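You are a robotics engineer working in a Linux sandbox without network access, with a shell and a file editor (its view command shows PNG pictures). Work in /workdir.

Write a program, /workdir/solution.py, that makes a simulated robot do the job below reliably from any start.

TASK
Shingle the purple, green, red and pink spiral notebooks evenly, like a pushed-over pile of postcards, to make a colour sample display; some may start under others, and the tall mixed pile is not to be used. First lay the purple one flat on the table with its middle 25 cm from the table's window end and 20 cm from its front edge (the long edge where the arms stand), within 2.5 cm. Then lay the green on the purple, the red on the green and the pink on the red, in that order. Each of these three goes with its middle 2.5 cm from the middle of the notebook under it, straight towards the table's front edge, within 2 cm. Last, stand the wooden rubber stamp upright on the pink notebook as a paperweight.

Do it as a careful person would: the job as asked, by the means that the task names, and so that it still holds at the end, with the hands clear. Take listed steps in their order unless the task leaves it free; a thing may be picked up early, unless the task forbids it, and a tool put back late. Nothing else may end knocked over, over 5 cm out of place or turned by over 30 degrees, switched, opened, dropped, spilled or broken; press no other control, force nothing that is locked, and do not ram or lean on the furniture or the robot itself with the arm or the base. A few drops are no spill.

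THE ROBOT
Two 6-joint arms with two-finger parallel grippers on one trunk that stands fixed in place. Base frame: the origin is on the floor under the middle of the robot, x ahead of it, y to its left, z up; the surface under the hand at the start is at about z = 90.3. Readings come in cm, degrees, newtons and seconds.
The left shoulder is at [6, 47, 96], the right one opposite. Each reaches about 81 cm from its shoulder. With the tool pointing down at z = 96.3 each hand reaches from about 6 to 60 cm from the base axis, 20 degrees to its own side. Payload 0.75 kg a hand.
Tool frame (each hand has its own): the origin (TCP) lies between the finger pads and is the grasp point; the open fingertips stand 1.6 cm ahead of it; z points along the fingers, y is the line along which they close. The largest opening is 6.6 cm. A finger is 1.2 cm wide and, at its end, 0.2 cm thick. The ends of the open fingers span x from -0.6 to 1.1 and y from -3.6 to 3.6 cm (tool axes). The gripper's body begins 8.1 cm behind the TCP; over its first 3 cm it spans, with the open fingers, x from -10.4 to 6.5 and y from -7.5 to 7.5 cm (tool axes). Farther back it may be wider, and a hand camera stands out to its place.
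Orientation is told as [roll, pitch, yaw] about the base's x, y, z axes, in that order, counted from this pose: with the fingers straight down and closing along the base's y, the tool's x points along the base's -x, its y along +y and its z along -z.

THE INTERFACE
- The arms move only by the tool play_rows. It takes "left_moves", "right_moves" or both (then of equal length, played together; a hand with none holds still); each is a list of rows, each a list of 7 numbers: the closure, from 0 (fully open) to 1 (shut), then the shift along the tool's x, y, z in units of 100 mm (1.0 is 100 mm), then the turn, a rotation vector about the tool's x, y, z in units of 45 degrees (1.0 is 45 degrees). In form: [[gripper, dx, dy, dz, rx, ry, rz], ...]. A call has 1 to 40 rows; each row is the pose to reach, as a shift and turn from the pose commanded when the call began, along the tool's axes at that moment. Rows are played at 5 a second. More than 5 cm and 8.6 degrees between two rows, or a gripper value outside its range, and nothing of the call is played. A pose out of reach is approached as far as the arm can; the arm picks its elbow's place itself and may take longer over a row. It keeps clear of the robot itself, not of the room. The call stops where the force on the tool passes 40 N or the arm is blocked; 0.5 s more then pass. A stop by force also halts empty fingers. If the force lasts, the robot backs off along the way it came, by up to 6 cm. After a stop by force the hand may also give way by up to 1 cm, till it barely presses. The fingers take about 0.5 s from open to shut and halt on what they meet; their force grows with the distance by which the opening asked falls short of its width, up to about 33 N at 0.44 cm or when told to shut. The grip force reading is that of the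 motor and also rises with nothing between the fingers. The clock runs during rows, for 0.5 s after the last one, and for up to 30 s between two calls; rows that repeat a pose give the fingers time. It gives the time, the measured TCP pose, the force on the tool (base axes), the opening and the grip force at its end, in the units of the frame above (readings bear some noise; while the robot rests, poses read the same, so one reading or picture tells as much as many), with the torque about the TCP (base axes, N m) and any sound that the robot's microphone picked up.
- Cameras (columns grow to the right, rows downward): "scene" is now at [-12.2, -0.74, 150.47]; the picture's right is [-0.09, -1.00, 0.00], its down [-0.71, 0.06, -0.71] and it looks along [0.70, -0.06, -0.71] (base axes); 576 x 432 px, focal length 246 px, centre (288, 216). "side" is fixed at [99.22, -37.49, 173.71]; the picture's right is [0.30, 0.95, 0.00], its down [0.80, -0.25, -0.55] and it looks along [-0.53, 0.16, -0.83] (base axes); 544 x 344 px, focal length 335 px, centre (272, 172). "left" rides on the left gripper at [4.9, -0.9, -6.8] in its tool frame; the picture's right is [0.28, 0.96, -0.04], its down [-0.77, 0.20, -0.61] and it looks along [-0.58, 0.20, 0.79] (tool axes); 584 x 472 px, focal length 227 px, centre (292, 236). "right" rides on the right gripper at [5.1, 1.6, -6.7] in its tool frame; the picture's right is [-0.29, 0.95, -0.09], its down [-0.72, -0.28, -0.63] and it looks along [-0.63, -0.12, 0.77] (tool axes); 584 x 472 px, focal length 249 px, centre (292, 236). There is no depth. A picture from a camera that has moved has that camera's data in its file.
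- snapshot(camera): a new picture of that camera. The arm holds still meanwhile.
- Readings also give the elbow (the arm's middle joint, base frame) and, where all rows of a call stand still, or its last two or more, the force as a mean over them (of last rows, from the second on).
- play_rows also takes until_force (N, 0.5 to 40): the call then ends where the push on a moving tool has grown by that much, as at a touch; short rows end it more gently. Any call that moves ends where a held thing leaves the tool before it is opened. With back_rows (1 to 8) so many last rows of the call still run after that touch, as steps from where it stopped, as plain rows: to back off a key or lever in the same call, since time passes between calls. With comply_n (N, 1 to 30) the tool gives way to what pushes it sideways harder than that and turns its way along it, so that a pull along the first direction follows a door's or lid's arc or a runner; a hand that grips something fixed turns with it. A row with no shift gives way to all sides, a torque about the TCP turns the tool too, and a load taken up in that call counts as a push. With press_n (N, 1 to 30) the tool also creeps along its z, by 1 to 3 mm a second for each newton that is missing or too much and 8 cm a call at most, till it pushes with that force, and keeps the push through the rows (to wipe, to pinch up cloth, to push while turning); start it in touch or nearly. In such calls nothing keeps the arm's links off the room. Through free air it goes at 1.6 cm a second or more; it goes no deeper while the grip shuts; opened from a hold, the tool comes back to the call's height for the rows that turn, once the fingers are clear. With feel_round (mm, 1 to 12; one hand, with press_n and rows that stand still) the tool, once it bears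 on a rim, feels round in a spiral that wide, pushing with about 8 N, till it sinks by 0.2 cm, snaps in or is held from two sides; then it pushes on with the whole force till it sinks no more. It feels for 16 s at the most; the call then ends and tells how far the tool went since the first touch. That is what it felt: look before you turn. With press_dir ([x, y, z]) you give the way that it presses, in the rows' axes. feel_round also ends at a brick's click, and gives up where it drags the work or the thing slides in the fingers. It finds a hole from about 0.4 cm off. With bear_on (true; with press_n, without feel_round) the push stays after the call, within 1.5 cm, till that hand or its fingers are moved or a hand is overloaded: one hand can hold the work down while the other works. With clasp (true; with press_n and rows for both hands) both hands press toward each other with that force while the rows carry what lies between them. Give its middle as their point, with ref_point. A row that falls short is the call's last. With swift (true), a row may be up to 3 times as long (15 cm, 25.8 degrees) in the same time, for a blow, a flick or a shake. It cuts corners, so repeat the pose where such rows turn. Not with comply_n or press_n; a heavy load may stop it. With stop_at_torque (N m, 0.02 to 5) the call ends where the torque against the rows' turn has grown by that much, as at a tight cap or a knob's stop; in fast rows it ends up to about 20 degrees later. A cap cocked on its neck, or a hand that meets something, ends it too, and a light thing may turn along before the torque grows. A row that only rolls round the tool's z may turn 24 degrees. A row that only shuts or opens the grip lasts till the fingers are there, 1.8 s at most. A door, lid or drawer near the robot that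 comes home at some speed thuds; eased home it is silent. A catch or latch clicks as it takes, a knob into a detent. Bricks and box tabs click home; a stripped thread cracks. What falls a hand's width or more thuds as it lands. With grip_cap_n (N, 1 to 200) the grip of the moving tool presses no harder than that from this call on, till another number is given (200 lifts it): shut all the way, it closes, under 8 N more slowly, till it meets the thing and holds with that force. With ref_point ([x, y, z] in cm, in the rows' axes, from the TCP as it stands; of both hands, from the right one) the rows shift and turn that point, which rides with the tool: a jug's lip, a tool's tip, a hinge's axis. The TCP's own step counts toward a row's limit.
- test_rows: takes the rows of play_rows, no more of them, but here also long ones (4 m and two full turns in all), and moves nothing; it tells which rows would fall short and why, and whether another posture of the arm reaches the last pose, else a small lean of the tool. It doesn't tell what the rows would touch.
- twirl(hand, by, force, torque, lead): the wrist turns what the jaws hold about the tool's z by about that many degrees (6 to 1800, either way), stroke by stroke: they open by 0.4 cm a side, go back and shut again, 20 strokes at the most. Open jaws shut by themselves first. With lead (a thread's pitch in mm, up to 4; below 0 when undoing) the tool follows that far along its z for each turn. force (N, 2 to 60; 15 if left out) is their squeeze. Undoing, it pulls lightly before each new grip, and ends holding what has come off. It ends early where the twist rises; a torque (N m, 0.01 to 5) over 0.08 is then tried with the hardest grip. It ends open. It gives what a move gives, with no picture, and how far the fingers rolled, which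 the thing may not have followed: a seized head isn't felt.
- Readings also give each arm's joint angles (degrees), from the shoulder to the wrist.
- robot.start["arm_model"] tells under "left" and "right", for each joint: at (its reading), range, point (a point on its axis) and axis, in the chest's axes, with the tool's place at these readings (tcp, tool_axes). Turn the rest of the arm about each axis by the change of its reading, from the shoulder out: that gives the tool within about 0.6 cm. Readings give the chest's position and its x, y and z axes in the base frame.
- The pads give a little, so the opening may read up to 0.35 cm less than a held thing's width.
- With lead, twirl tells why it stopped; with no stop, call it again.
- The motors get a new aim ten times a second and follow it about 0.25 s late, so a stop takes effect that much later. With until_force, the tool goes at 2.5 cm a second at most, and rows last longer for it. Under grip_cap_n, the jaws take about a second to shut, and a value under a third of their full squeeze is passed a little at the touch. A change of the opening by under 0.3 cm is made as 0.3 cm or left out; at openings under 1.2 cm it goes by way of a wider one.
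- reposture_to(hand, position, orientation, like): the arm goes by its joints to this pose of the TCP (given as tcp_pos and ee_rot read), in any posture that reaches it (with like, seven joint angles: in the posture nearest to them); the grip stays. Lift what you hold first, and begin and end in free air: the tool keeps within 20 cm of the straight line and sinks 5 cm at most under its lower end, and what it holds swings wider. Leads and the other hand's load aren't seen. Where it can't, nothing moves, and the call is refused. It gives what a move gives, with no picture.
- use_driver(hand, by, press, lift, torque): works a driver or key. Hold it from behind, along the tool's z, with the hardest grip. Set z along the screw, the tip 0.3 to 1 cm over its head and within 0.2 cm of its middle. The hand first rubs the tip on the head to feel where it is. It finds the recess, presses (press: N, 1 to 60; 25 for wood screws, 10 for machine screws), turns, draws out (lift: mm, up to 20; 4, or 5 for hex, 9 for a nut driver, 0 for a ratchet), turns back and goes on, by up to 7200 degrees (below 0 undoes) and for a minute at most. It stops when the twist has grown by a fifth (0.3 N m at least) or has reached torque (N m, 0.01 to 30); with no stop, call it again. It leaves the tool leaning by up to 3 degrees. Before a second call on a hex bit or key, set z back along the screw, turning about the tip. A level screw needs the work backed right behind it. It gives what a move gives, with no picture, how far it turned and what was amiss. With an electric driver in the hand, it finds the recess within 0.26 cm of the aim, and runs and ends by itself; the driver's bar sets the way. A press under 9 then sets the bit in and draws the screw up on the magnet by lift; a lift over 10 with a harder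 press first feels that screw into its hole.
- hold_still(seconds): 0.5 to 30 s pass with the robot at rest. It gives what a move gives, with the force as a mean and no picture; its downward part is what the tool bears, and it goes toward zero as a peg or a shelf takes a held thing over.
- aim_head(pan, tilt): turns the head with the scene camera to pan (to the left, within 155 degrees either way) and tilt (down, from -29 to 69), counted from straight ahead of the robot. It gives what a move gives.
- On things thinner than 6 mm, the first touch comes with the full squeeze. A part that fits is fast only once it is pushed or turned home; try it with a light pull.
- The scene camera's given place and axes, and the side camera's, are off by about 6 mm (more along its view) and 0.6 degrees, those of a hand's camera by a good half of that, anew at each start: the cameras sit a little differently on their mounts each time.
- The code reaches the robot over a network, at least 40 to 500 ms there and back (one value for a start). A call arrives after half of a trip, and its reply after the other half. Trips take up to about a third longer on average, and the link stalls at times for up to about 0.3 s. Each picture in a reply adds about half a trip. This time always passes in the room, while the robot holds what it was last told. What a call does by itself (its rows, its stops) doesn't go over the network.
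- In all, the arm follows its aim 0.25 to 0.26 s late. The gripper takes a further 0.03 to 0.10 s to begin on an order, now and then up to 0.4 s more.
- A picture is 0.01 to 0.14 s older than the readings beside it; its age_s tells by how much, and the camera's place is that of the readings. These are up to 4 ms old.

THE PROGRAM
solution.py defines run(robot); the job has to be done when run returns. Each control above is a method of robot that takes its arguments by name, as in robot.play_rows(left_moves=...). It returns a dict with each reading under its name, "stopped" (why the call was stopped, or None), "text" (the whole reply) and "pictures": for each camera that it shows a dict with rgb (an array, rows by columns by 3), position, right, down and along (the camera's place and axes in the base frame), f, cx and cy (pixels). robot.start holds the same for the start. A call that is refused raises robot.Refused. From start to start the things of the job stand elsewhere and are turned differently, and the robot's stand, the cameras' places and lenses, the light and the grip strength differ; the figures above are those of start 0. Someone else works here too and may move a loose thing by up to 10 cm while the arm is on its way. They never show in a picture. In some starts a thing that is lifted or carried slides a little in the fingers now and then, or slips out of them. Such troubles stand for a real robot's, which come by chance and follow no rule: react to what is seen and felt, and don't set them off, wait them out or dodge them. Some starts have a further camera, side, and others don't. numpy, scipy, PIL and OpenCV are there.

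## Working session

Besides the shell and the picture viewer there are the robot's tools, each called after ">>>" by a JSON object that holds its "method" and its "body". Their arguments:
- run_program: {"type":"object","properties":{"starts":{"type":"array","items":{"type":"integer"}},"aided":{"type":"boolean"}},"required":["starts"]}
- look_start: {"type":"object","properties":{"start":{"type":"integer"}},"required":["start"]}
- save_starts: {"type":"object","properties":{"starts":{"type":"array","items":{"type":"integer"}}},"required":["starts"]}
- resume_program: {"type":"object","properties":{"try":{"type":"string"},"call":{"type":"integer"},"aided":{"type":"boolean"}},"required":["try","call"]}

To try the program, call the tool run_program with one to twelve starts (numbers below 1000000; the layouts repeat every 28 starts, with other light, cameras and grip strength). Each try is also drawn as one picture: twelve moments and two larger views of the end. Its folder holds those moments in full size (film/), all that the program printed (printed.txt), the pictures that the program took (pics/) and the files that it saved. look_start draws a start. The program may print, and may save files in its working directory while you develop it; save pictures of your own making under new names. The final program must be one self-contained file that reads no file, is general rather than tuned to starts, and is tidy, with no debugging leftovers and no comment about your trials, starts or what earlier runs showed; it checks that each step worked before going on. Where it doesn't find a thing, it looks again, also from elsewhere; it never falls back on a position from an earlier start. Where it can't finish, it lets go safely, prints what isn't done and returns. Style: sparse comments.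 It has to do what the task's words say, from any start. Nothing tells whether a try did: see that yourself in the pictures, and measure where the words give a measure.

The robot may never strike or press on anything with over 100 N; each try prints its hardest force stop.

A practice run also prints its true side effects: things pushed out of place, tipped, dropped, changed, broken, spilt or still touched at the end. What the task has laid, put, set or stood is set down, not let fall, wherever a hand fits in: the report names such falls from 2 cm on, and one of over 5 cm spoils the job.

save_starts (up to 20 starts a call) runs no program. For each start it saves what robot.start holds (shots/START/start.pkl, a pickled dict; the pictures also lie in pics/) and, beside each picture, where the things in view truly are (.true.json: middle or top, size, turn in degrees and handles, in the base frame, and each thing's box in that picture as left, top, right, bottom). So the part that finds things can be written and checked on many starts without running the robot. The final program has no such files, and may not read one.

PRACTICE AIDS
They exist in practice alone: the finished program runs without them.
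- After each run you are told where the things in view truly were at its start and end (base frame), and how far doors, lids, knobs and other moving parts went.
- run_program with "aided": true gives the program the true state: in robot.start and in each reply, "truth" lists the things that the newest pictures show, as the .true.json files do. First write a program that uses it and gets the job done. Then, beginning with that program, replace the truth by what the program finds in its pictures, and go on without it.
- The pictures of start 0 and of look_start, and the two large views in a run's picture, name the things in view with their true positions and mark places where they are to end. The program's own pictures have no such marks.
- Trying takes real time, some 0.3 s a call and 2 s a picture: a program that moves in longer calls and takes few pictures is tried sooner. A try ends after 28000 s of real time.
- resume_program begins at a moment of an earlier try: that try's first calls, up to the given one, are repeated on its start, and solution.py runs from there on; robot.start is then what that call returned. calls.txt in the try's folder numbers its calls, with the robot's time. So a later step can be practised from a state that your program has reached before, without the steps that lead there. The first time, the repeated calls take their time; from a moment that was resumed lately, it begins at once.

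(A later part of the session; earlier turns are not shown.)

View /tmp/a.png

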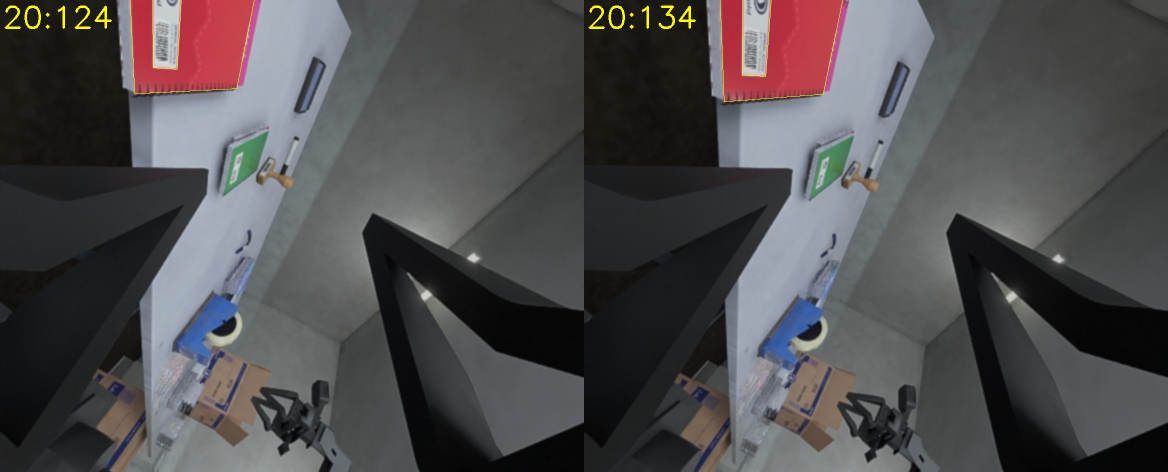

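```bash
cd /workdir/dev && wc -l p1.py p2.py p3.py spy.py && cat p3.py
```

```text
  438 p1.py
  225 p2.py
  446 p3.py
   75 spy.py
 1184 total
from p2 import *  #DEV


@dataclass
class Pinch:
    """A grip this deep on a notebook's near end; twist and aside tell how the notebook sits in it."""
    arm: Arm
    depth: float
    twist: float = 0.0
    aside: float = 0.0

    def pose(self, place, height, tilt, opening=0.0):
        """The notebook's near edge at this height above where it lies at this place."""
        edge = place.top * [1, 1, 0] - place.ahead * LENGTH / 2 + height * Z - self.aside * Y
        tip = edge + self.depth * tool_axes(tilt, place.skew)[:, 2]
        return self.arm.pinching(tip, tilt, place.skew - self.twist, opening)

    def clearing(self, place, height, tilt, opening=0.0):
        """As pose, but with the far edge at this height."""
        return self.pose(place, height + LENGTH * np.sin(np.radians(tilt)), tilt, opening)

    def vantage(self, book):
        return Pose(book.top - 11 * book.ahead + 8.3 * Z, tool_axes(25, book.skew, 90 * self.arm.side))

    def take(self, book):
        arm, level = self.arm, book.top[2] - THICK
        under = self.pose(book, level - 1.0, 12, 5.0)
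        arm.settle(under.shifted(-3 * book.ahead), within=0.5, pace=2.5)
        arm.settle(under, pace=1.0)
        state(arm, "under")  #DEV
        # The hand rises as the jaws shut, so that the upper finger never levers the notebook.
        arm.move(self.pose(book, level + 2.6, 12, 1.6), self.pose(book, level + 3.0, 12), pace=0.7, pause=1)
        state(arm, "shut")  #DEV
        if not 0.3 < arm.pose.opening < 1.1:
            arm.move(under, pace=0.7)
            raise Trouble(f"the pinch missed the {book.colour} notebook")

    def measure(self, view, book):
        pose = self.arm.pose
        along, lever = pose.axes[:, 2], LENGTH / 2 - self.depth
        yaw, slope = np.degrees([np.arctan2(along[1], along[0]), -np.arcsin(along[2])])
        held = book.squared_at(pose.tip + lever * along + THICK / 2 * Z)
        found = track_book(view, replace(held, slope=slope))
        seen(view, found or held, "held" if found else "held LOST")  #DEV
        if found: note("resid", self.arm.name, found.top - held.top, found.skew - yaw)  #DEV
        if found:
            self.twist = found.skew - yaw if abs(found.skew - yaw) > 3 else 0.0
            self.aside = 0.7 * (found.top[1] - held.top[1] - lever * np.sin(np.radians(self.twist)))
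            if self.twist: note("TWIST", self.twist)  #DEV

    def let_down(self, place):
        """Rest the far edge first, then lower the near edge on the opening lower finger."""
        arm, level = self.arm, place.top[2] - THICK
        arm.creep(replace(arm.pose, opening=0.0), self.clearing(place, level + 1.7, 25), pace=3.0)
        arm.settle(self.clearing(place, level + 0.6, 25), pace=1.0, within=0.3)
        state(arm, "down")  #DEV
        if not arm.holding:
            raise Trouble(f"the {place.colour} notebook slipped")
        lowered = self.pose(place, max(level - 0.3, 0.8 + 0.7 * self.depth), 45, OPEN)
        arm.move(self.clearing(place, level + 0.3, 25, 1.6), lowered, pace=0.35)
        arm.move(lowered.shifted(-(self.depth + 1.5) * X), pace=0.5)
        arm.move(lowered.shifted(-6 * X + 4 * Z))


@dataclass
class KnobGrip:
    """A grip on the stamp's knob with the fingers tilted this much."""
    arm: Arm
    tilt: float

    def pose(self, foot, opening=0.0):
        return self.arm.pointing(foot + KNOB_HEIGHT * Z, self.tilt, opening, [0.1, 0, -0.5])

    def take(self, foot):
        """Close in on the stamp by the hand's camera and grip it; returns where it stands."""
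        arm, floor = self.arm, foot[2]
        for standoff, leeway in (7.0, 4.0), (0.0, 1.8):
            pose = self.pose(foot, OPEN)
            arm.settle(pose.shifted(-standoff * pose.axes[:, 2]), within=0.4, pace=2.0)
            view = arm.look()
            found = find_stamp(view, floor, square(foot, leeway + 1), doubt=0.4)
            note("stamp", found, find_stamp.score, *find_stamp.info[:2])  #DEV
            draw(view, find_stamp.info[2])  #DEV
            if found is None or norm(found - foot) > leeway:
                raise Trouble("the stamp is not where it was")
            foot = found
        arm.settle(self.pose(foot, OPEN), within=0.25)
        arm.move(self.pose(foot), pace=0.5, pause=1)
        state(arm, "stamp shut")  #DEV
        if not arm.holding:
            arm.let_go()
            raise Trouble("the grip missed the stamp")
        return foot

    def lift(self, height):
        pose = self.arm.pose
        rise = self.pose(height * Z).position[2] - pose.position[2]
        self.arm.settle(pose.shifted(rise * Z, opening=0.0), pace=1.5, within=0.4)

    def stand(self, foot, height):
        arm = self.arm
        arm.move(self.pose(foot + (height - foot[2]) * Z), pace=1.5)
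        arm.settle(self.pose(foot + 1.5 * Z), pace=1.5, within=0.3)
        arm.press(self.pose(foot + 0.7 * Z), force=3, pace=0.4, pause=8)
        state(arm, "stamp down")  #DEV
        note("  dz", arm.pose.position - self.pose(foot).position)  #DEV
        if abs(arm.pose.position[2] - self.pose(foot).position[2]) > 1.3:
            raise Trouble("the stamp found no footing")
        arm.let_go()


def check_unmoved(view, book):
    found = track_book(view, book)
    seen(view, found or book, "unmoved" if found else "unmoved LOST")  #DEV
    if found is None or norm(found.top - book.top) > 1.2:
        found = find_book(view, book.colour, book.top[2])
        if found and norm(found.top - book.top) > 1.2:
            raise Trouble(f"the {book.colour} notebook has moved")


def lane_to(goal):
    return [goal, goal.shifted((BRINK - goal.top[0]) * X)]


def place_at_brink(book, obstacles):
    places = [book.squared_at([BRINK, y, book.top[2]]) for y in np.arange(-58.0, -6.0, 0.2)]
    free = [place for place in places if all(place.gap_to(other) > 1 for other in obstacles)]
    return min(free or places, key=lambda place: norm(place.top - book.top))


class Job:
    def __init__(self, robot):
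        self.robot = robot
        self.table = (ROUGH_HEIGHT * Z, np.eye(3))
        self.arms = [Arm(robot, name, self.table) for name in ("left", "right")]
        self.carrier = None
        self.overview = None
        self.levelled = False
        self.beneath = {}
        self.laid = []
        self.nudges = 0
        self.stamp_home = None
        self.done = False

    def head_picture(self):
        return self.robot.snapshot(camera="scene")["pictures"]["scene"]

    def look(self):
        picture = self.head_picture()
        return View(picture["rgb"], Camera.of(picture).within(*self.table))

    def arm_for(self, *places):
        return min(self.arms, key=lambda arm: max(norm(place - arm.shoulder) for place in places))

    def adopt(self, table):
        self.table = table
        for arm in self.arms:
            arm.table = table
        note("table", table[0], turn_of(table[1]))  #DEV

    def survey(self):
        for pan, tilt in (0, 48), (12, 42), (-12, 54):
            self.robot.aim_head(pan=pan, tilt=tilt)
            picture = self.head_picture()
            table = find_table(picture, ROUGH_HEIGHT)
            if table:
                self.overview = picture
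                return self.adopt(table)
        raise Trouble("the table's corner is not to be seen")

    def level(self, book):
        """Take the table's height from a close look at a notebook."""
        arm = self.arm_for(book.top)
        error = arm.sight(book, arm.overlooking(book.top, arm.steepest(65, book.top)))
        self.adopt(find_table(self.overview, ROUGH_HEIGHT - error[2] - SAG) or self.table)
        self.levelled = True

    def approach(self, arm, book, vantage):
        """Align the arm by the notebook; a large error may also mean that this was moved."""
        error = arm.sight(book, vantage)
        if norm(error[:3]) > 1.3:
            check_unmoved(self.look(), book)
            arm.correct(error)
            error = arm.sight(book, vantage)
        arm.correct(error)

    def search(self, view, name, find):
        """What find makes out in this view, or else in a view from either hand."""
        found = find(view)
        for arm in self.arms:
            if found is None:
                bearing = arm.bearing(FIRST_PLACE)
                arm.move(Pose(arm.shoulder + turn(bearing * Z) @ [28, 0, 18], tool_axes(85, bearing)))
                found = find(arm.look())
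                arm.park()
        if found is None:
            raise Trouble(f"the {name} is not to be seen")
        return found

    def pile_under(self, colour):
        lower = self.beneath.get(colour)
        return [lower, *self.pile_under(lower)] if lower else []

    def take_stock(self, view):
        """The notebooks that show; one of these no longer counts as laid until it is checked."""
        showing = {colour: book for colour in ORDER if (book := find_book(view, colour, 2 * THICK))}
        if not self.levelled:
            self.beneath = guess_piles(view, showing)
            note("beneath", self.beneath)  #DEV
        self.beneath = {upper: lower for upper, lower in self.beneath.items() if lower not in showing}
        self.laid = list(takewhile(lambda book: book.colour not in showing, self.laid))
        half_hidden = {}
        for colour, book in showing.items():
            book = refit(view, book, THICK * (1 + len(self.pile_under(colour))))
            lower = self.beneath.get(colour)
            if lower:
                patch, width = bare_patch(view, lower, book)
                if not self.still_laid(lower, book, width) and width > 4.5:
                    half_hidden[lower] = replace(book, colour=lower, top=patch)
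                    book = refit(view, book, THICK)
            showing[colour] = book
            if ORDER.index(colour) <= len(self.laid) + 1: seen(view, book, "locate")  #DEV
        return showing | half_hidden

    def still_laid(self, colour, upper, width):
        """Check a covered notebook of the display by the width that shows of it."""
        if not self.laid or self.laid[-1].colour != colour:
            return False
        offset = abs(self.laid[-1].top - upper.top - THICK * X)
        expected = min(offset[:2].max(), 2 * COVER[2])
        note("strip", colour, width, expected)  #DEV
        if abs(max(width, 1.7) - max(expected, 1.7)) < 1.8:
            return True
        self.laid.pop()
        return False

    def advance(self):
        """Look at the table and do the next thing that is needed."""
        for arm in self.arms:
            arm.park()
        if self.overview is None:
            self.survey()
        view = self.look()
        if len(self.laid) == len(ORDER) and self.stamp_stands(view):
            self.done = True
            return
        loose = self.take_stock(view)
        if loose and not self.levelled:
            return self.level(next(iter(loose.values())))
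        for colour in ORDER[len(self.laid):]:
            topmost = next((upper for upper in loose if colour in self.pile_under(upper)), colour)
            book = loose.pop(topmost, None) or self.search(
                view, f"{colour} notebook", lambda view: find_book(view, colour, THICK))
            others = list(loose.values())
            goal = book.squared_at(self.laid[-1].top + SHINGLE_STEP if self.laid else FIRST_PLACE)
            if topmost != colour:
                aside = place_at_brink(book, others + lane_to(book) + lane_to(goal))
                return self.fetch(view, book, book.squared_at([BRINK + 1, aside.top[1], THICK]), others)
            miss = goal.top - book.top
            if abs(miss[2]) > THICK / 2 or norm(miss) > 8 or abs(book.skew) > 15 or self.nudges > 4:
                return self.fetch(view, book, goal, others)
            # The pile tips if its steps come out only a little too long.
            too_long, too_far = (0.3, 1.25) if self.nudges < 2 else (0.6, 1.6)
            note("miss", book.colour, miss, book.skew)  #DEV
            if norm(miss) > too_far or (self.laid and miss[0] > too_long):
                return self.adjust(book, goal, miss[0] > too_long)
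            self.laid.append(book)
        self.move_stamp(self.search(view, "upright stamp", self.locate_stamp), self.stamp_place, self.laid[-1])

    def fetch(self, view, book, goal, others):
        """Take the notebook one step nearer to being laid at the goal."""
        foot = self.locate_stamp(view)
        if self.stamp_home is None:
            self.stamp_home = foot
        elif foot is not None and norm(foot - self.stamp_home) > 4 and goal.beyond_rim(foot) < 2:
            return self.move_stamp(foot, self.stamp_home, book)
        lane = lane_to(goal)
        for other in others:
            if other.colour not in self.beneath.values() and min(map(other.gap_to, lane)) < 0.8:
                return self.bring_forward(view, other, [b for b in others + [book] if b is not other], lane)
        crowded = any(book.gap_to(other) < 0 for other in others + self.laid)
        if crowded or book.top[0] > BRINK + 1 or abs(book.skew) > 15:
            return self.bring_forward(view, book, others)
        self.carry(book, goal)

    def bring_forward(self, view, book, others, reserved=()):
        """Slide the notebook towards the nearest free stretch of the front edge."""
        place = place_at_brink(book, [*others, *self.laid, *reserved])
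        leaning = any(book.gap_to(other) < -0.7 for other in others + self.laid)
        spot, way = book.top + (0.0 if leaning else 2.0) * X, place.top - book.top
        if book.top[2] > 1.5 * THICK and not leaning:
            # Go in short strokes while it is not sure that the lower notebook comes along.
            patch, width = bare_patch(view, self.beneath[book.colour], book)
            note("patch", patch, width)  #DEV
            if width > 2.0:
                spot = patch
            else:
                strokes = int(norm(way) / (4.6 - max(width, 1.0))) + 1
                place = book.squared_at(book.top + way / strokes)
        self.slide(book, place, spot, leaning)

    def slide(self, book, place, spot, leaning=False):
        """Press on this spot and draw the notebook to this place; two fingertips also turn it."""
        arm = self.arm_for(book.top, FIRST_PLACE)
        tilt = arm.steepest(65, spot, spot + place.top - book.top)
        swing = np.clip(-book.skew, -35, 35) if abs(book.skew) > 10 else 0.0
        touch = arm.pointing(book.top, tilt, 4.0) if swing else arm.pointing(spot, tilt)
        vantage, gap = arm.overlooking(book.top, tilt), 2.0 if leaning else 0.5
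        if leaning:
            arm.move(vantage)
        else:
            self.approach(arm, book, vantage)
        arm.settle(touch.shifted(2 * gap * Z), within=0.4, pace=2.5)
        arm.press(touch.shifted(gap * Z), force=3, pause=12 if leaning else 8)
        state(arm, "pressed")  #DEV
        view = self.look()
        found = track_book(view, book)
        seen(view, found or book, "track" if found else "track LOST")  #DEV
        if found is None:
            raise Trouble(f"the {book.colour} notebook is not under the fingers")
        about = turn(swing * Z)
        end = Pose(place.top + about @ (touch.position - found.top), about @ touch.axes, touch.opening)
        arm.press(end.shifted(gap * Z), force=3, pace=1.0)
        state(arm, "dragged")  #DEV
        arm.move(end.shifted(3.5 * Z), pace=1.0)
        arm.resync()

    def carry(self, book, goal):
        arm = self.carrier = self.arm_for(book.top, goal.top)
        pinch = Pinch(arm, 1.25 if book.top[2] > 1.5 * THICK else 1.8)
        self.approach(arm, book, pinch.vantage(book))
        pinch.take(book)
        self.nudges = 0
        height = max(goal.top[2], book.top[2], 2 * THICK) + 1.0
        raised = pinch.clearing(book.shifted(X), height, 10)
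        try:
            arm.settle(raised, within=0.6, pace=1.5)
            arm.move(pinch.clearing(lane_to(goal)[1].shifted(X), height, 10), pace=1.5)
            state(arm, "carried")  #DEV
            view = self.look()
            self.beneath.pop(book.colour, None)
            if goal.top[2] > 1.5 * THICK:
                check_unmoved(view, self.laid[-1])
                self.beneath[book.colour] = self.laid[-1].colour
            pinch.measure(view, book)
            pinch.let_down(goal.shifted(-0.3 * X))
        except Trouble:
            if arm.holding:
                arm.move(raised, pace=1.5)
                pinch.let_down(book.shifted(X))
            raise

    def adjust(self, book, goal, juts_out):
        """Move a notebook that lies nearly right the rest of the way."""
        self.nudges += 1
        if not self.laid:
            return self.slide(book, goal, book.top)
        miss = goal.top - book.top
        way = np.sign(miss) * (X if juts_out or abs(miss[0]) > abs(miss[1]) else Y)
        self.nudge(book, way, way @ miss + 0.15 * self.nudges)

    def nudge(self, book, way, distance):
        """Push the notebook by an edge. One that juts out far may have tipped onto the table."""
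        arm, touch = self.carrier, book.top - way * [LENGTH / 2, WIDTH / 2, 0] - 0.5 * Z
        if way[0] > 0:
            touch[2] = 0.6
        tilt = arm.steepest(65, touch + 3 * Z - 2.5 * way)
        vantage = arm.overlooking(book.top, tilt)
        if way[0] * distance > 1.5:
            arm.move(vantage)
        else:
            self.approach(arm, book, vantage)
        start, end = (arm.pointing(touch + along * way, tilt) for along in (-1.5, distance))
        above = start.shifted(1.2 * Z - way)
        arm.settle(above.shifted(2 * Z), above, within=0.4, pace=2.5)
        arm.creep(above, start)
        arm.creep(start, end)
        state(arm, "NUDGED")  #DEV
        note("  aim", end.tip)  #DEV
        arm.creep(end, end.shifted(2 * Z - 1.5 * way))

    @property
    def stamp_place(self):
        """On the top notebook, but also above the bottom one so that the pile cannot tip."""
        bottom, top = self.laid[0].top, self.laid[-1].top
        return top + np.clip(bottom[0] - 5.0 - top[0], 1.0, 2.6) * X

    def locate_stamp(self, view):
        """The stamp's foot, on the display or on the table."""
        for book in reversed(self.laid):
            foot = find_stamp(view, book.top[2], square(book.top, 9))
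            if foot is not None and book.beyond_rim(foot) < -0.5:
                return foot
        return find_stamp(view)

    def stamp_stands(self, view):
        top = self.laid[-1]
        foot, found = self.locate_stamp(view), track_book(view, top)
        note("stands?", foot, self.stamp_place, find_stamp.score, found and found.top - top.top, track_book.share)  #DEV
        if foot is None or found is None:
            return False
        return norm(foot - self.stamp_place) < 2 and norm(found.top - top.top) < 1.2

    def move_stamp(self, foot, goal, landmark):
        note("stamp", foot, find_stamp.score, *find_stamp.info[:2])  #DEV
        arm = self.arm_for(foot, goal)
        height = len(self.laid) * THICK + 1.8
        knobs = [place + (height - place[2] + KNOB_HEIGHT) * Z for place in (foot, goal)]
        grip = KnobGrip(arm, arm.steepest(50, *knobs))
        self.approach(arm, landmark, arm.overlooking(landmark.top, grip.tilt))
        foot = grip.take(foot)
        try:
            grip.lift(height)
            check_unmoved(self.look(), landmark)
            grip.stand(goal, height)
        except Trouble:
            if arm.holding:
                grip.lift(height)
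                grip.stand(foot, height)
            raise

    def left_undone(self):
        return [f"laying the {colour} notebook" for colour in ORDER[len(self.laid):]] + ["standing the stamp on top"]


def run(robot):
    robot = Spy(robot)  #DEV
    job = Job(robot)
    setbacks = 0
    for _ in range(MOST_STEPS):
        try:
            job.advance()
        except (Trouble, robot.Refused) as trouble:
            print(f"Setback: {trouble}")
            note("TROUBLE", str(trouble))  #DEV
            setbacks += 1
            for arm in job.arms:
                with suppress(Trouble, robot.Refused):
                    arm.withdraw()
        if job.done or setbacks > MOST_SETBACKS:
            break
    for arm in job.arms:
        with suppress(Trouble, robot.Refused):
            arm.withdraw()
    print("Done." if job.done else f"Not done: {', '.join(job.left_undone())}.")
    robot.save()  #DEV
```

```bash
cd /workdir/dev && cat p2.py && cat build.py && cat spy.py
```

```text
from p1 import *  #DEV


def tool_axes(tilt, yaw, roll=0.0):
    """Fingers tilted below the horizon; the jaws close sideways at roll 0, up and down at 90."""
    return turn(yaw * Z) @ turn((tilt - 90) * Y) @ DOWN @ turn(roll * Z)


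@dataclass(frozen=True, eq=False)
class Pose:
    position: np.ndarray
    axes: np.ndarray
    opening: float = OPEN

    @property
    def tip(self):
        return self.position + self.axes @ FINGERTIP

    def shifted(self, by, **changes):
        return replace(self, position=self.position + by, **changes)

    def steps_to(self, goal, pace):
        shift, swing = goal.position - self.position, turn_of(goal.axes @ self.axes.T)
        spread = goal.opening - self.opening
        count = int(max(norm(shift) / pace, norm(swing) / 8.0, abs(spread) / 2 / pace)) + 1
        return [Pose(self.position + s * shift, turn(s * swing) @ self.axes, self.opening + s * spread)
                for s in np.arange(1, count + 1) / count]

    def row_to(self, goal):
        shift = self.axes.T @ (goal.position - self.position)
        closure = np.clip(1 - goal.opening / OPEN, 0, 1)
        return np.r_[closure, shift / 10, turn_of(self.axes.T @ goal.axes) / 45].tolist()


class Bias:
    """Kalman estimate of how an arm misreads its pose: joint offsets, a shift and a turn."""

    def __init__(self, model):
        self.model = model
        self.errors = np.zeros(13)
        self.doubt = np.diag(np.repeat([2.0, 0.5], [7, 6]) ** 2)

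    def influence(self, angles):
        """How each error shifts and turns the tool at these joint angles, in the base frame."""
        points, axes = np.array([*self.model["point"], self.model["tcp"]]), np.array(self.model["axis"])
        for joint, change in enumerate(np.subtract(angles, self.model["at"])):
            swing = turn(change * axes[joint]).T
            points[joint:] = points[joint] + (points[joint:] - points[joint]) @ swing
            axes[joint:] = axes[joint:] @ swing
        shifts = np.radians(np.cross(axes, points[-1] - points[:-1]))
        return np.hstack([np.vstack([shifts.T, axes.T]), np.eye(6)])

    def at(self, angles):
        shift, swing = np.split(self.influence(angles) @ self.errors, 2)
        return shift, turn(swing)

    def update(self, angles, surprise):
        influence = self.influence(angles)
        self.doubt += np.diag(np.repeat([0.0, 0.18], [7, 6]) ** 2)
        noise = np.diag(np.repeat([0.05, 0.2], 3) ** 2)
        gain = self.doubt @ influence.T @ np.linalg.inv(influence @ self.doubt @ influence.T + noise)
        self.errors += gain @ surprise
        self.doubt -= gain @ influence @ self.doubt


class Arm:
    """An arm that is moved by true poses in the table frame."""

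    def __init__(self, robot, name, table):
        self.robot, self.name, self.table = robot, name, table
        self.side = 1 if name == "left" else -1
        self.reply = robot.start
        self.model = robot.start["arm_model"][name]
        self.bias = Bias(self.model)
        self.aim = replace(self.reading, opening=OPEN)
        self.mount = None

    @property
    def angles(self):
        return self.reply[f"{self.name}_joint angles"]

    @property
    def reading(self):
        position, angles, opening = (self.reply[f"{self.name}_{key}"] for key in ("tcp_pos", "ee_rot", "opening"))
        axes = Rotation.from_euler("xyz", angles, degrees=True).as_matrix() @ DOWN
        return Pose(np.array(position, float), axes, opening)

    @property
    def pose(self):
        (origin, axes), (shift, swing), reading = self.table, self.bias.at(self.angles), self.reading
        return Pose(axes.T @ (reading.position + shift - origin), axes.T @ swing @ reading.axes, reading.opening)

    @property
    def shoulder(self):
        origin, axes = self.table
        return axes.T @ (np.add(self.robot.start["chest position"], self.model["point"][1]) - origin)

    @property
    def rest(self):
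        return Pose(self.shoulder + [22.0, -5.0 * self.side, 16.0], tool_axes(80, 0.0))

    @property
    def parked(self):
        return norm(self.pose.position - self.rest.position) < 5

    @property
    def holding(self):
        return self.aim.opening < 0.1 and self.reading.opening > 0.3

    def as_read(self, pose):
        (origin, axes), (shift, swing) = self.table, self.bias.at(self.angles)
        return Pose(origin + axes @ pose.position - shift, swing.T @ axes @ pose.axes, pose.opening)

    def stretch(self, pose):
        return norm(pose.position - WRIST * pose.axes[:, 2] - self.shoulder)

    def bearing(self, point):
        x, y, _ = point - self.shoulder
        return np.degrees(np.arctan2(y, x))

    def pointing(self, place, tilt, opening=0.0, point=FINGERTIP):
        """This point of the tool at this place, with the fingers leaning away from the shoulder."""
        axes = tool_axes(tilt, self.bearing(place))
        return Pose(place - axes @ point, axes, opening)

    def overlooking(self, place, tilt):
        return self.pointing(place, tilt, OPEN, 16 * Z)

    def steepest(self, tilt, *places):
        while tilt > 30 and max(self.stretch(self.pointing(place, tilt)) for place in places) > 57.5:
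            tilt -= 5
        return tilt

    def pinching(self, tip, tilt, yaw, opening):
        """One finger above the other, the lower one's tip at this place."""
        axes = tool_axes(tilt, yaw, 90 * self.side)
        half_gap = self.side * max(opening, THICK) / 2 * Y
        return Pose(tip + axes @ (half_gap - FINGERTIP), axes, opening)

    def move(self, *poses, pace=4.0, pause=0, **options):
        path = [self.aim]
        for pose in poses:
            path += path[-1].steps_to(self.as_read(pose), pace)
        path = path[1:] + path[-1:] * pause
        while path:
            part, path = path[:40], path[40:]
            rows = [self.aim.row_to(pose) for pose in part]
            self.reply = self.robot.play_rows(**{f"{self.name}_moves": rows}, **options)
            self.aim = part[-1]
            if self.reply["stopped"] or "out of reach" in self.reply["text"]:
                self.resync()
                raise Trouble(f"the {self.name} arm stopped: {self.reply['stopped'] or 'out of reach'}")

    def resync(self):
        self.aim = replace(self.reading, opening=self.aim.opening)

    def settle(self, *poses, within=0.2, **options):
        """Move, then take out what the soft joints leave short of the last pose."""
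        self.move(*poses, **options)
        goal = poses[-1]
        for _ in range(4):
            self.resync()
            if norm(goal.tip - self.pose.tip) < within and norm(turn_of(goal.axes @ self.pose.axes.T)) < 7 * within:
                break
            self.move(goal)
        if norm(goal.tip - self.pose.tip) > within + 1:
            raise Trouble(f"the {self.name} arm falls short")

    def creep(self, start, goal, pace=0.5):
        """Follow a line closely: each short step takes out what the last one left."""
        for pose in start.steps_to(goal, pace):
            self.resync()
            self.move(pose, pace=1.5)

    def press(self, *poses, force, **options):
        down = self.aim.axes.T @ -Z
        self.move(*poses, press_n=force, press_dir=down.tolist(), **options)

    def look(self):
        picture = self.robot.snapshot(camera=self.name)["pictures"][self.name]
        pose, reading = self.pose, self.reading
        mount = self.mount or Camera.of(picture).within(reading.position, reading.axes)
        view = View(picture["rgb"], mount.carried(pose.position, pose.axes))
        if self.mount is None and reading.opening > OPEN - 0.2:
            self.mount = mount_by_fingers(view, mount)
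            note("mount", self.name, *mount_by_fingers.info)  #DEV
            view.camera = (self.mount or mount).carried(pose.position, pose.axes)
        return view

    def sight(self, book, vantage):
        """The error of the arm's pose, by a look at a notebook whose place is known."""
        self.move(vantage)
        view = self.look()
        error = error_by_book(view, self.pose, book)
        note("align", self.name, book.colour, *error_by_book.info[:2])  #DEV
        draw(view, error_by_book.info[3].project(error_by_book.info[2]))  #DEV
        if error is None or norm(error[:3]) > 4.5:
            raise Trouble(f"the {book.colour} notebook is not where it was")
        return error

    def correct(self, error):
        self.bias.update(self.angles, (error.reshape(2, 3) @ self.table[1].T).ravel())
        note("  bias", self.bias.at(self.angles)[0], turn_of(self.bias.at(self.angles)[1]), self.angles)  #DEV

    def park(self):
        if not self.parked:
            pose = replace(self.pose, opening=self.aim.opening)
            way = turn(self.bearing(pose.position) * Z) @ [-0.6, 0, 1] if self.stretch(pose) > 45 else Z
            self.move(pose.shifted(max(0.0, 16 - pose.position[2]) * way), self.rest, pace=4.8)

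    def let_go(self):
        self.resync()
        pose = replace(self.pose, opening=OPEN)
        self.move(pose, pace=0.6)
        self.move(pose.shifted(-6 * pose.axes[:, 2]), pace=1.5)

    def withdraw(self):
        """Set down whatever is still held and back away."""
        if self.holding:
            self.press(replace(self.pose, opening=0.0), force=3, pause=20)
            self.let_go()
        elif not self.parked:
            pose = self.pose
            self.move(pose.shifted(-6 * pose.axes[:, 2], opening=self.aim.opening), pace=1.5)
        self.park()
import sys,re
dev=len(sys.argv)>1
s=''
for f in ('p1','p2','p3'):
    for l in open(f'/workdir/dev/{f}.py'):
        if re.match(r'from p\d import',l): continue
        if l.rstrip().endswith('#DEV') and not dev: continue
        s+=l
if dev: s+=open('/workdir/dev/spy.py').read()
for f in sys.argv[2:]: s+=open(f).read()
open('/workdir/solution.py','w').write(s)
compile(s,'solution.py','exec');print(len(s.splitlines()),'lines')


import pickle, time
np.set_printoptions(precision=2, suppress=True, linewidth=250)
SPY = []


class Spy:
    def __init__(s, robot):
        s.r = robot; s.start = robot.start; s.log = []; s.f = open('notes.txt', 'w'); s.t = 0; s.frame = None; s.before = None
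        SPY.append(s); s.add('start', {}, robot.start); s.cpu = time.process_time()

    def things(s, o):
        tr = o.get('truth') or []
        if s.frame is None and tr:
            tab = [t for t in tr if 'table' in t['name']][0]; zt = tab['top'][2]
            top = sorted([t for t in tr if t['name'] == 'spiral notebook' and zt + .7 < t['centre'][2] < zt + 2], key=lambda t: t['centre'][1])
            if len(top) == 2:
                v = np.array(top[1]['centre']) - top[0]['centre']; v[2] = 0; v /= np.linalg.norm(v); u = np.array([v[1], -v[0], 0])
                s.frame = np.array(tab['top']) - 28 * u + 25 * v, np.column_stack([u, v, Z])
                note('true frame', s.frame[0], np.degrees(np.arctan2(u[1], u[0])))
        if s.frame is None: return []
        yaw = np.degrees(np.arctan2(s.frame[1][1, 0], s.frame[1][0, 0]))
        return [(t['name'][0], s.frame[1].T @ (np.array(t['centre']) - s.frame[0]), wrap(t['yaw'] - yaw + 90, 180), t['tilt']) for t in tr if t['name'] in ('spiral notebook', 'rubber stamp') and (s.frame[1].T @ (np.array(t['centre']) - s.frame[0]))[1] > -62]

    def add(s, name, k, o):
        s.t = o.get('time_s', s.t)
        keep = dict(o)
        keep['pictures'] = {c: {**p, 'rgb': cv2.imencode('.png', np.ascontiguousarray(p['rgb']))[1]} for c, p in (o.get('pictures') or {}).items()}
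        s.log.append((name, k, keep))
        if o.get('stopped'): note('STOPPED', o['stopped'])
        for w in ('thud', 'sound', 'hear'):
            if w in o.get('text', '') and name != 'start':
                note('SOUND', [l for l in o['text'].splitlines() if w in l]); break
        if o.get('pictures'):
            s.now = s.things(o)
            new = [t for t in s.now if not any(norm(t[1] - b[1]) < .25 and abs(t[2] - b[2]) < 2 and t[0] == b[0] for b in s.before or [])]
            s.before = (s.before or [])[-40:] + new
            if new: note('   truth', *[f"{t[0]}{t[1].round(1)} y{t[2]:.0f} t{t[3]}" for t in new])

    def __getattr__(s, name):
        f = getattr(s.r, name)
        if name == 'Refused': return f
        def call(**k):
            o = f(**k); s.add(name, k, o); return o
        return call

    def save(s):
        note('cpu', time.process_time() - s.cpu); s.f.close()
        pickle.dump(s.log, open('log.pkl', 'wb'))


def note(*a):
    s = SPY[-1]
    print(len(s.log) - 1, '%.0fs' % s.t, *[np.round(v, 2) if isinstance(v, (float, np.floating, np.ndarray)) or (isinstance(v, list) and v and isinstance(v[0], float)) else v for v in a], file=s.f, flush=True)


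def state(arm, tag):
    o = arm.reply
    note(tag, arm.name, 'tip', arm.pose.tip, 'F', o[arm.name + '_wrist_force'], 'open', o[arm.name + '_opening'])


def draw(view, segments):
    k = 2
    im = cv2.resize(view.rgb.clip(0, 255).astype(np.uint8)[..., ::-1], None, fx=k, fy=k)
    for a, b in segments:
        cv2.line(im, tuple(np.clip((a + .5) * k, -9999, 9999).astype(int).tolist()), tuple(np.clip((b + .5) * k, -9999, 9999).astype(int).tolist()), (0, 255, 255), 1)
    cv2.imwrite('d%03d.jpg' % (len(SPY[-1].log) - 1), im)


def seen(view, book, tag):
    near = sorted([t for t in SPY[-1].now if t[0] == 's'], key=lambda t: norm((t[1] + .4 * Z - book.top) * [1, 1, 3]))
    err = ('err', book.top - .4 * Z - near[0][1], wrap(book.heading - near[0][2], 180)) if near else ()
    note(tag, book.colour, book.top, book.heading, track_book.share, *err)
    draw(view, view.camera.project(book.edges()))
```

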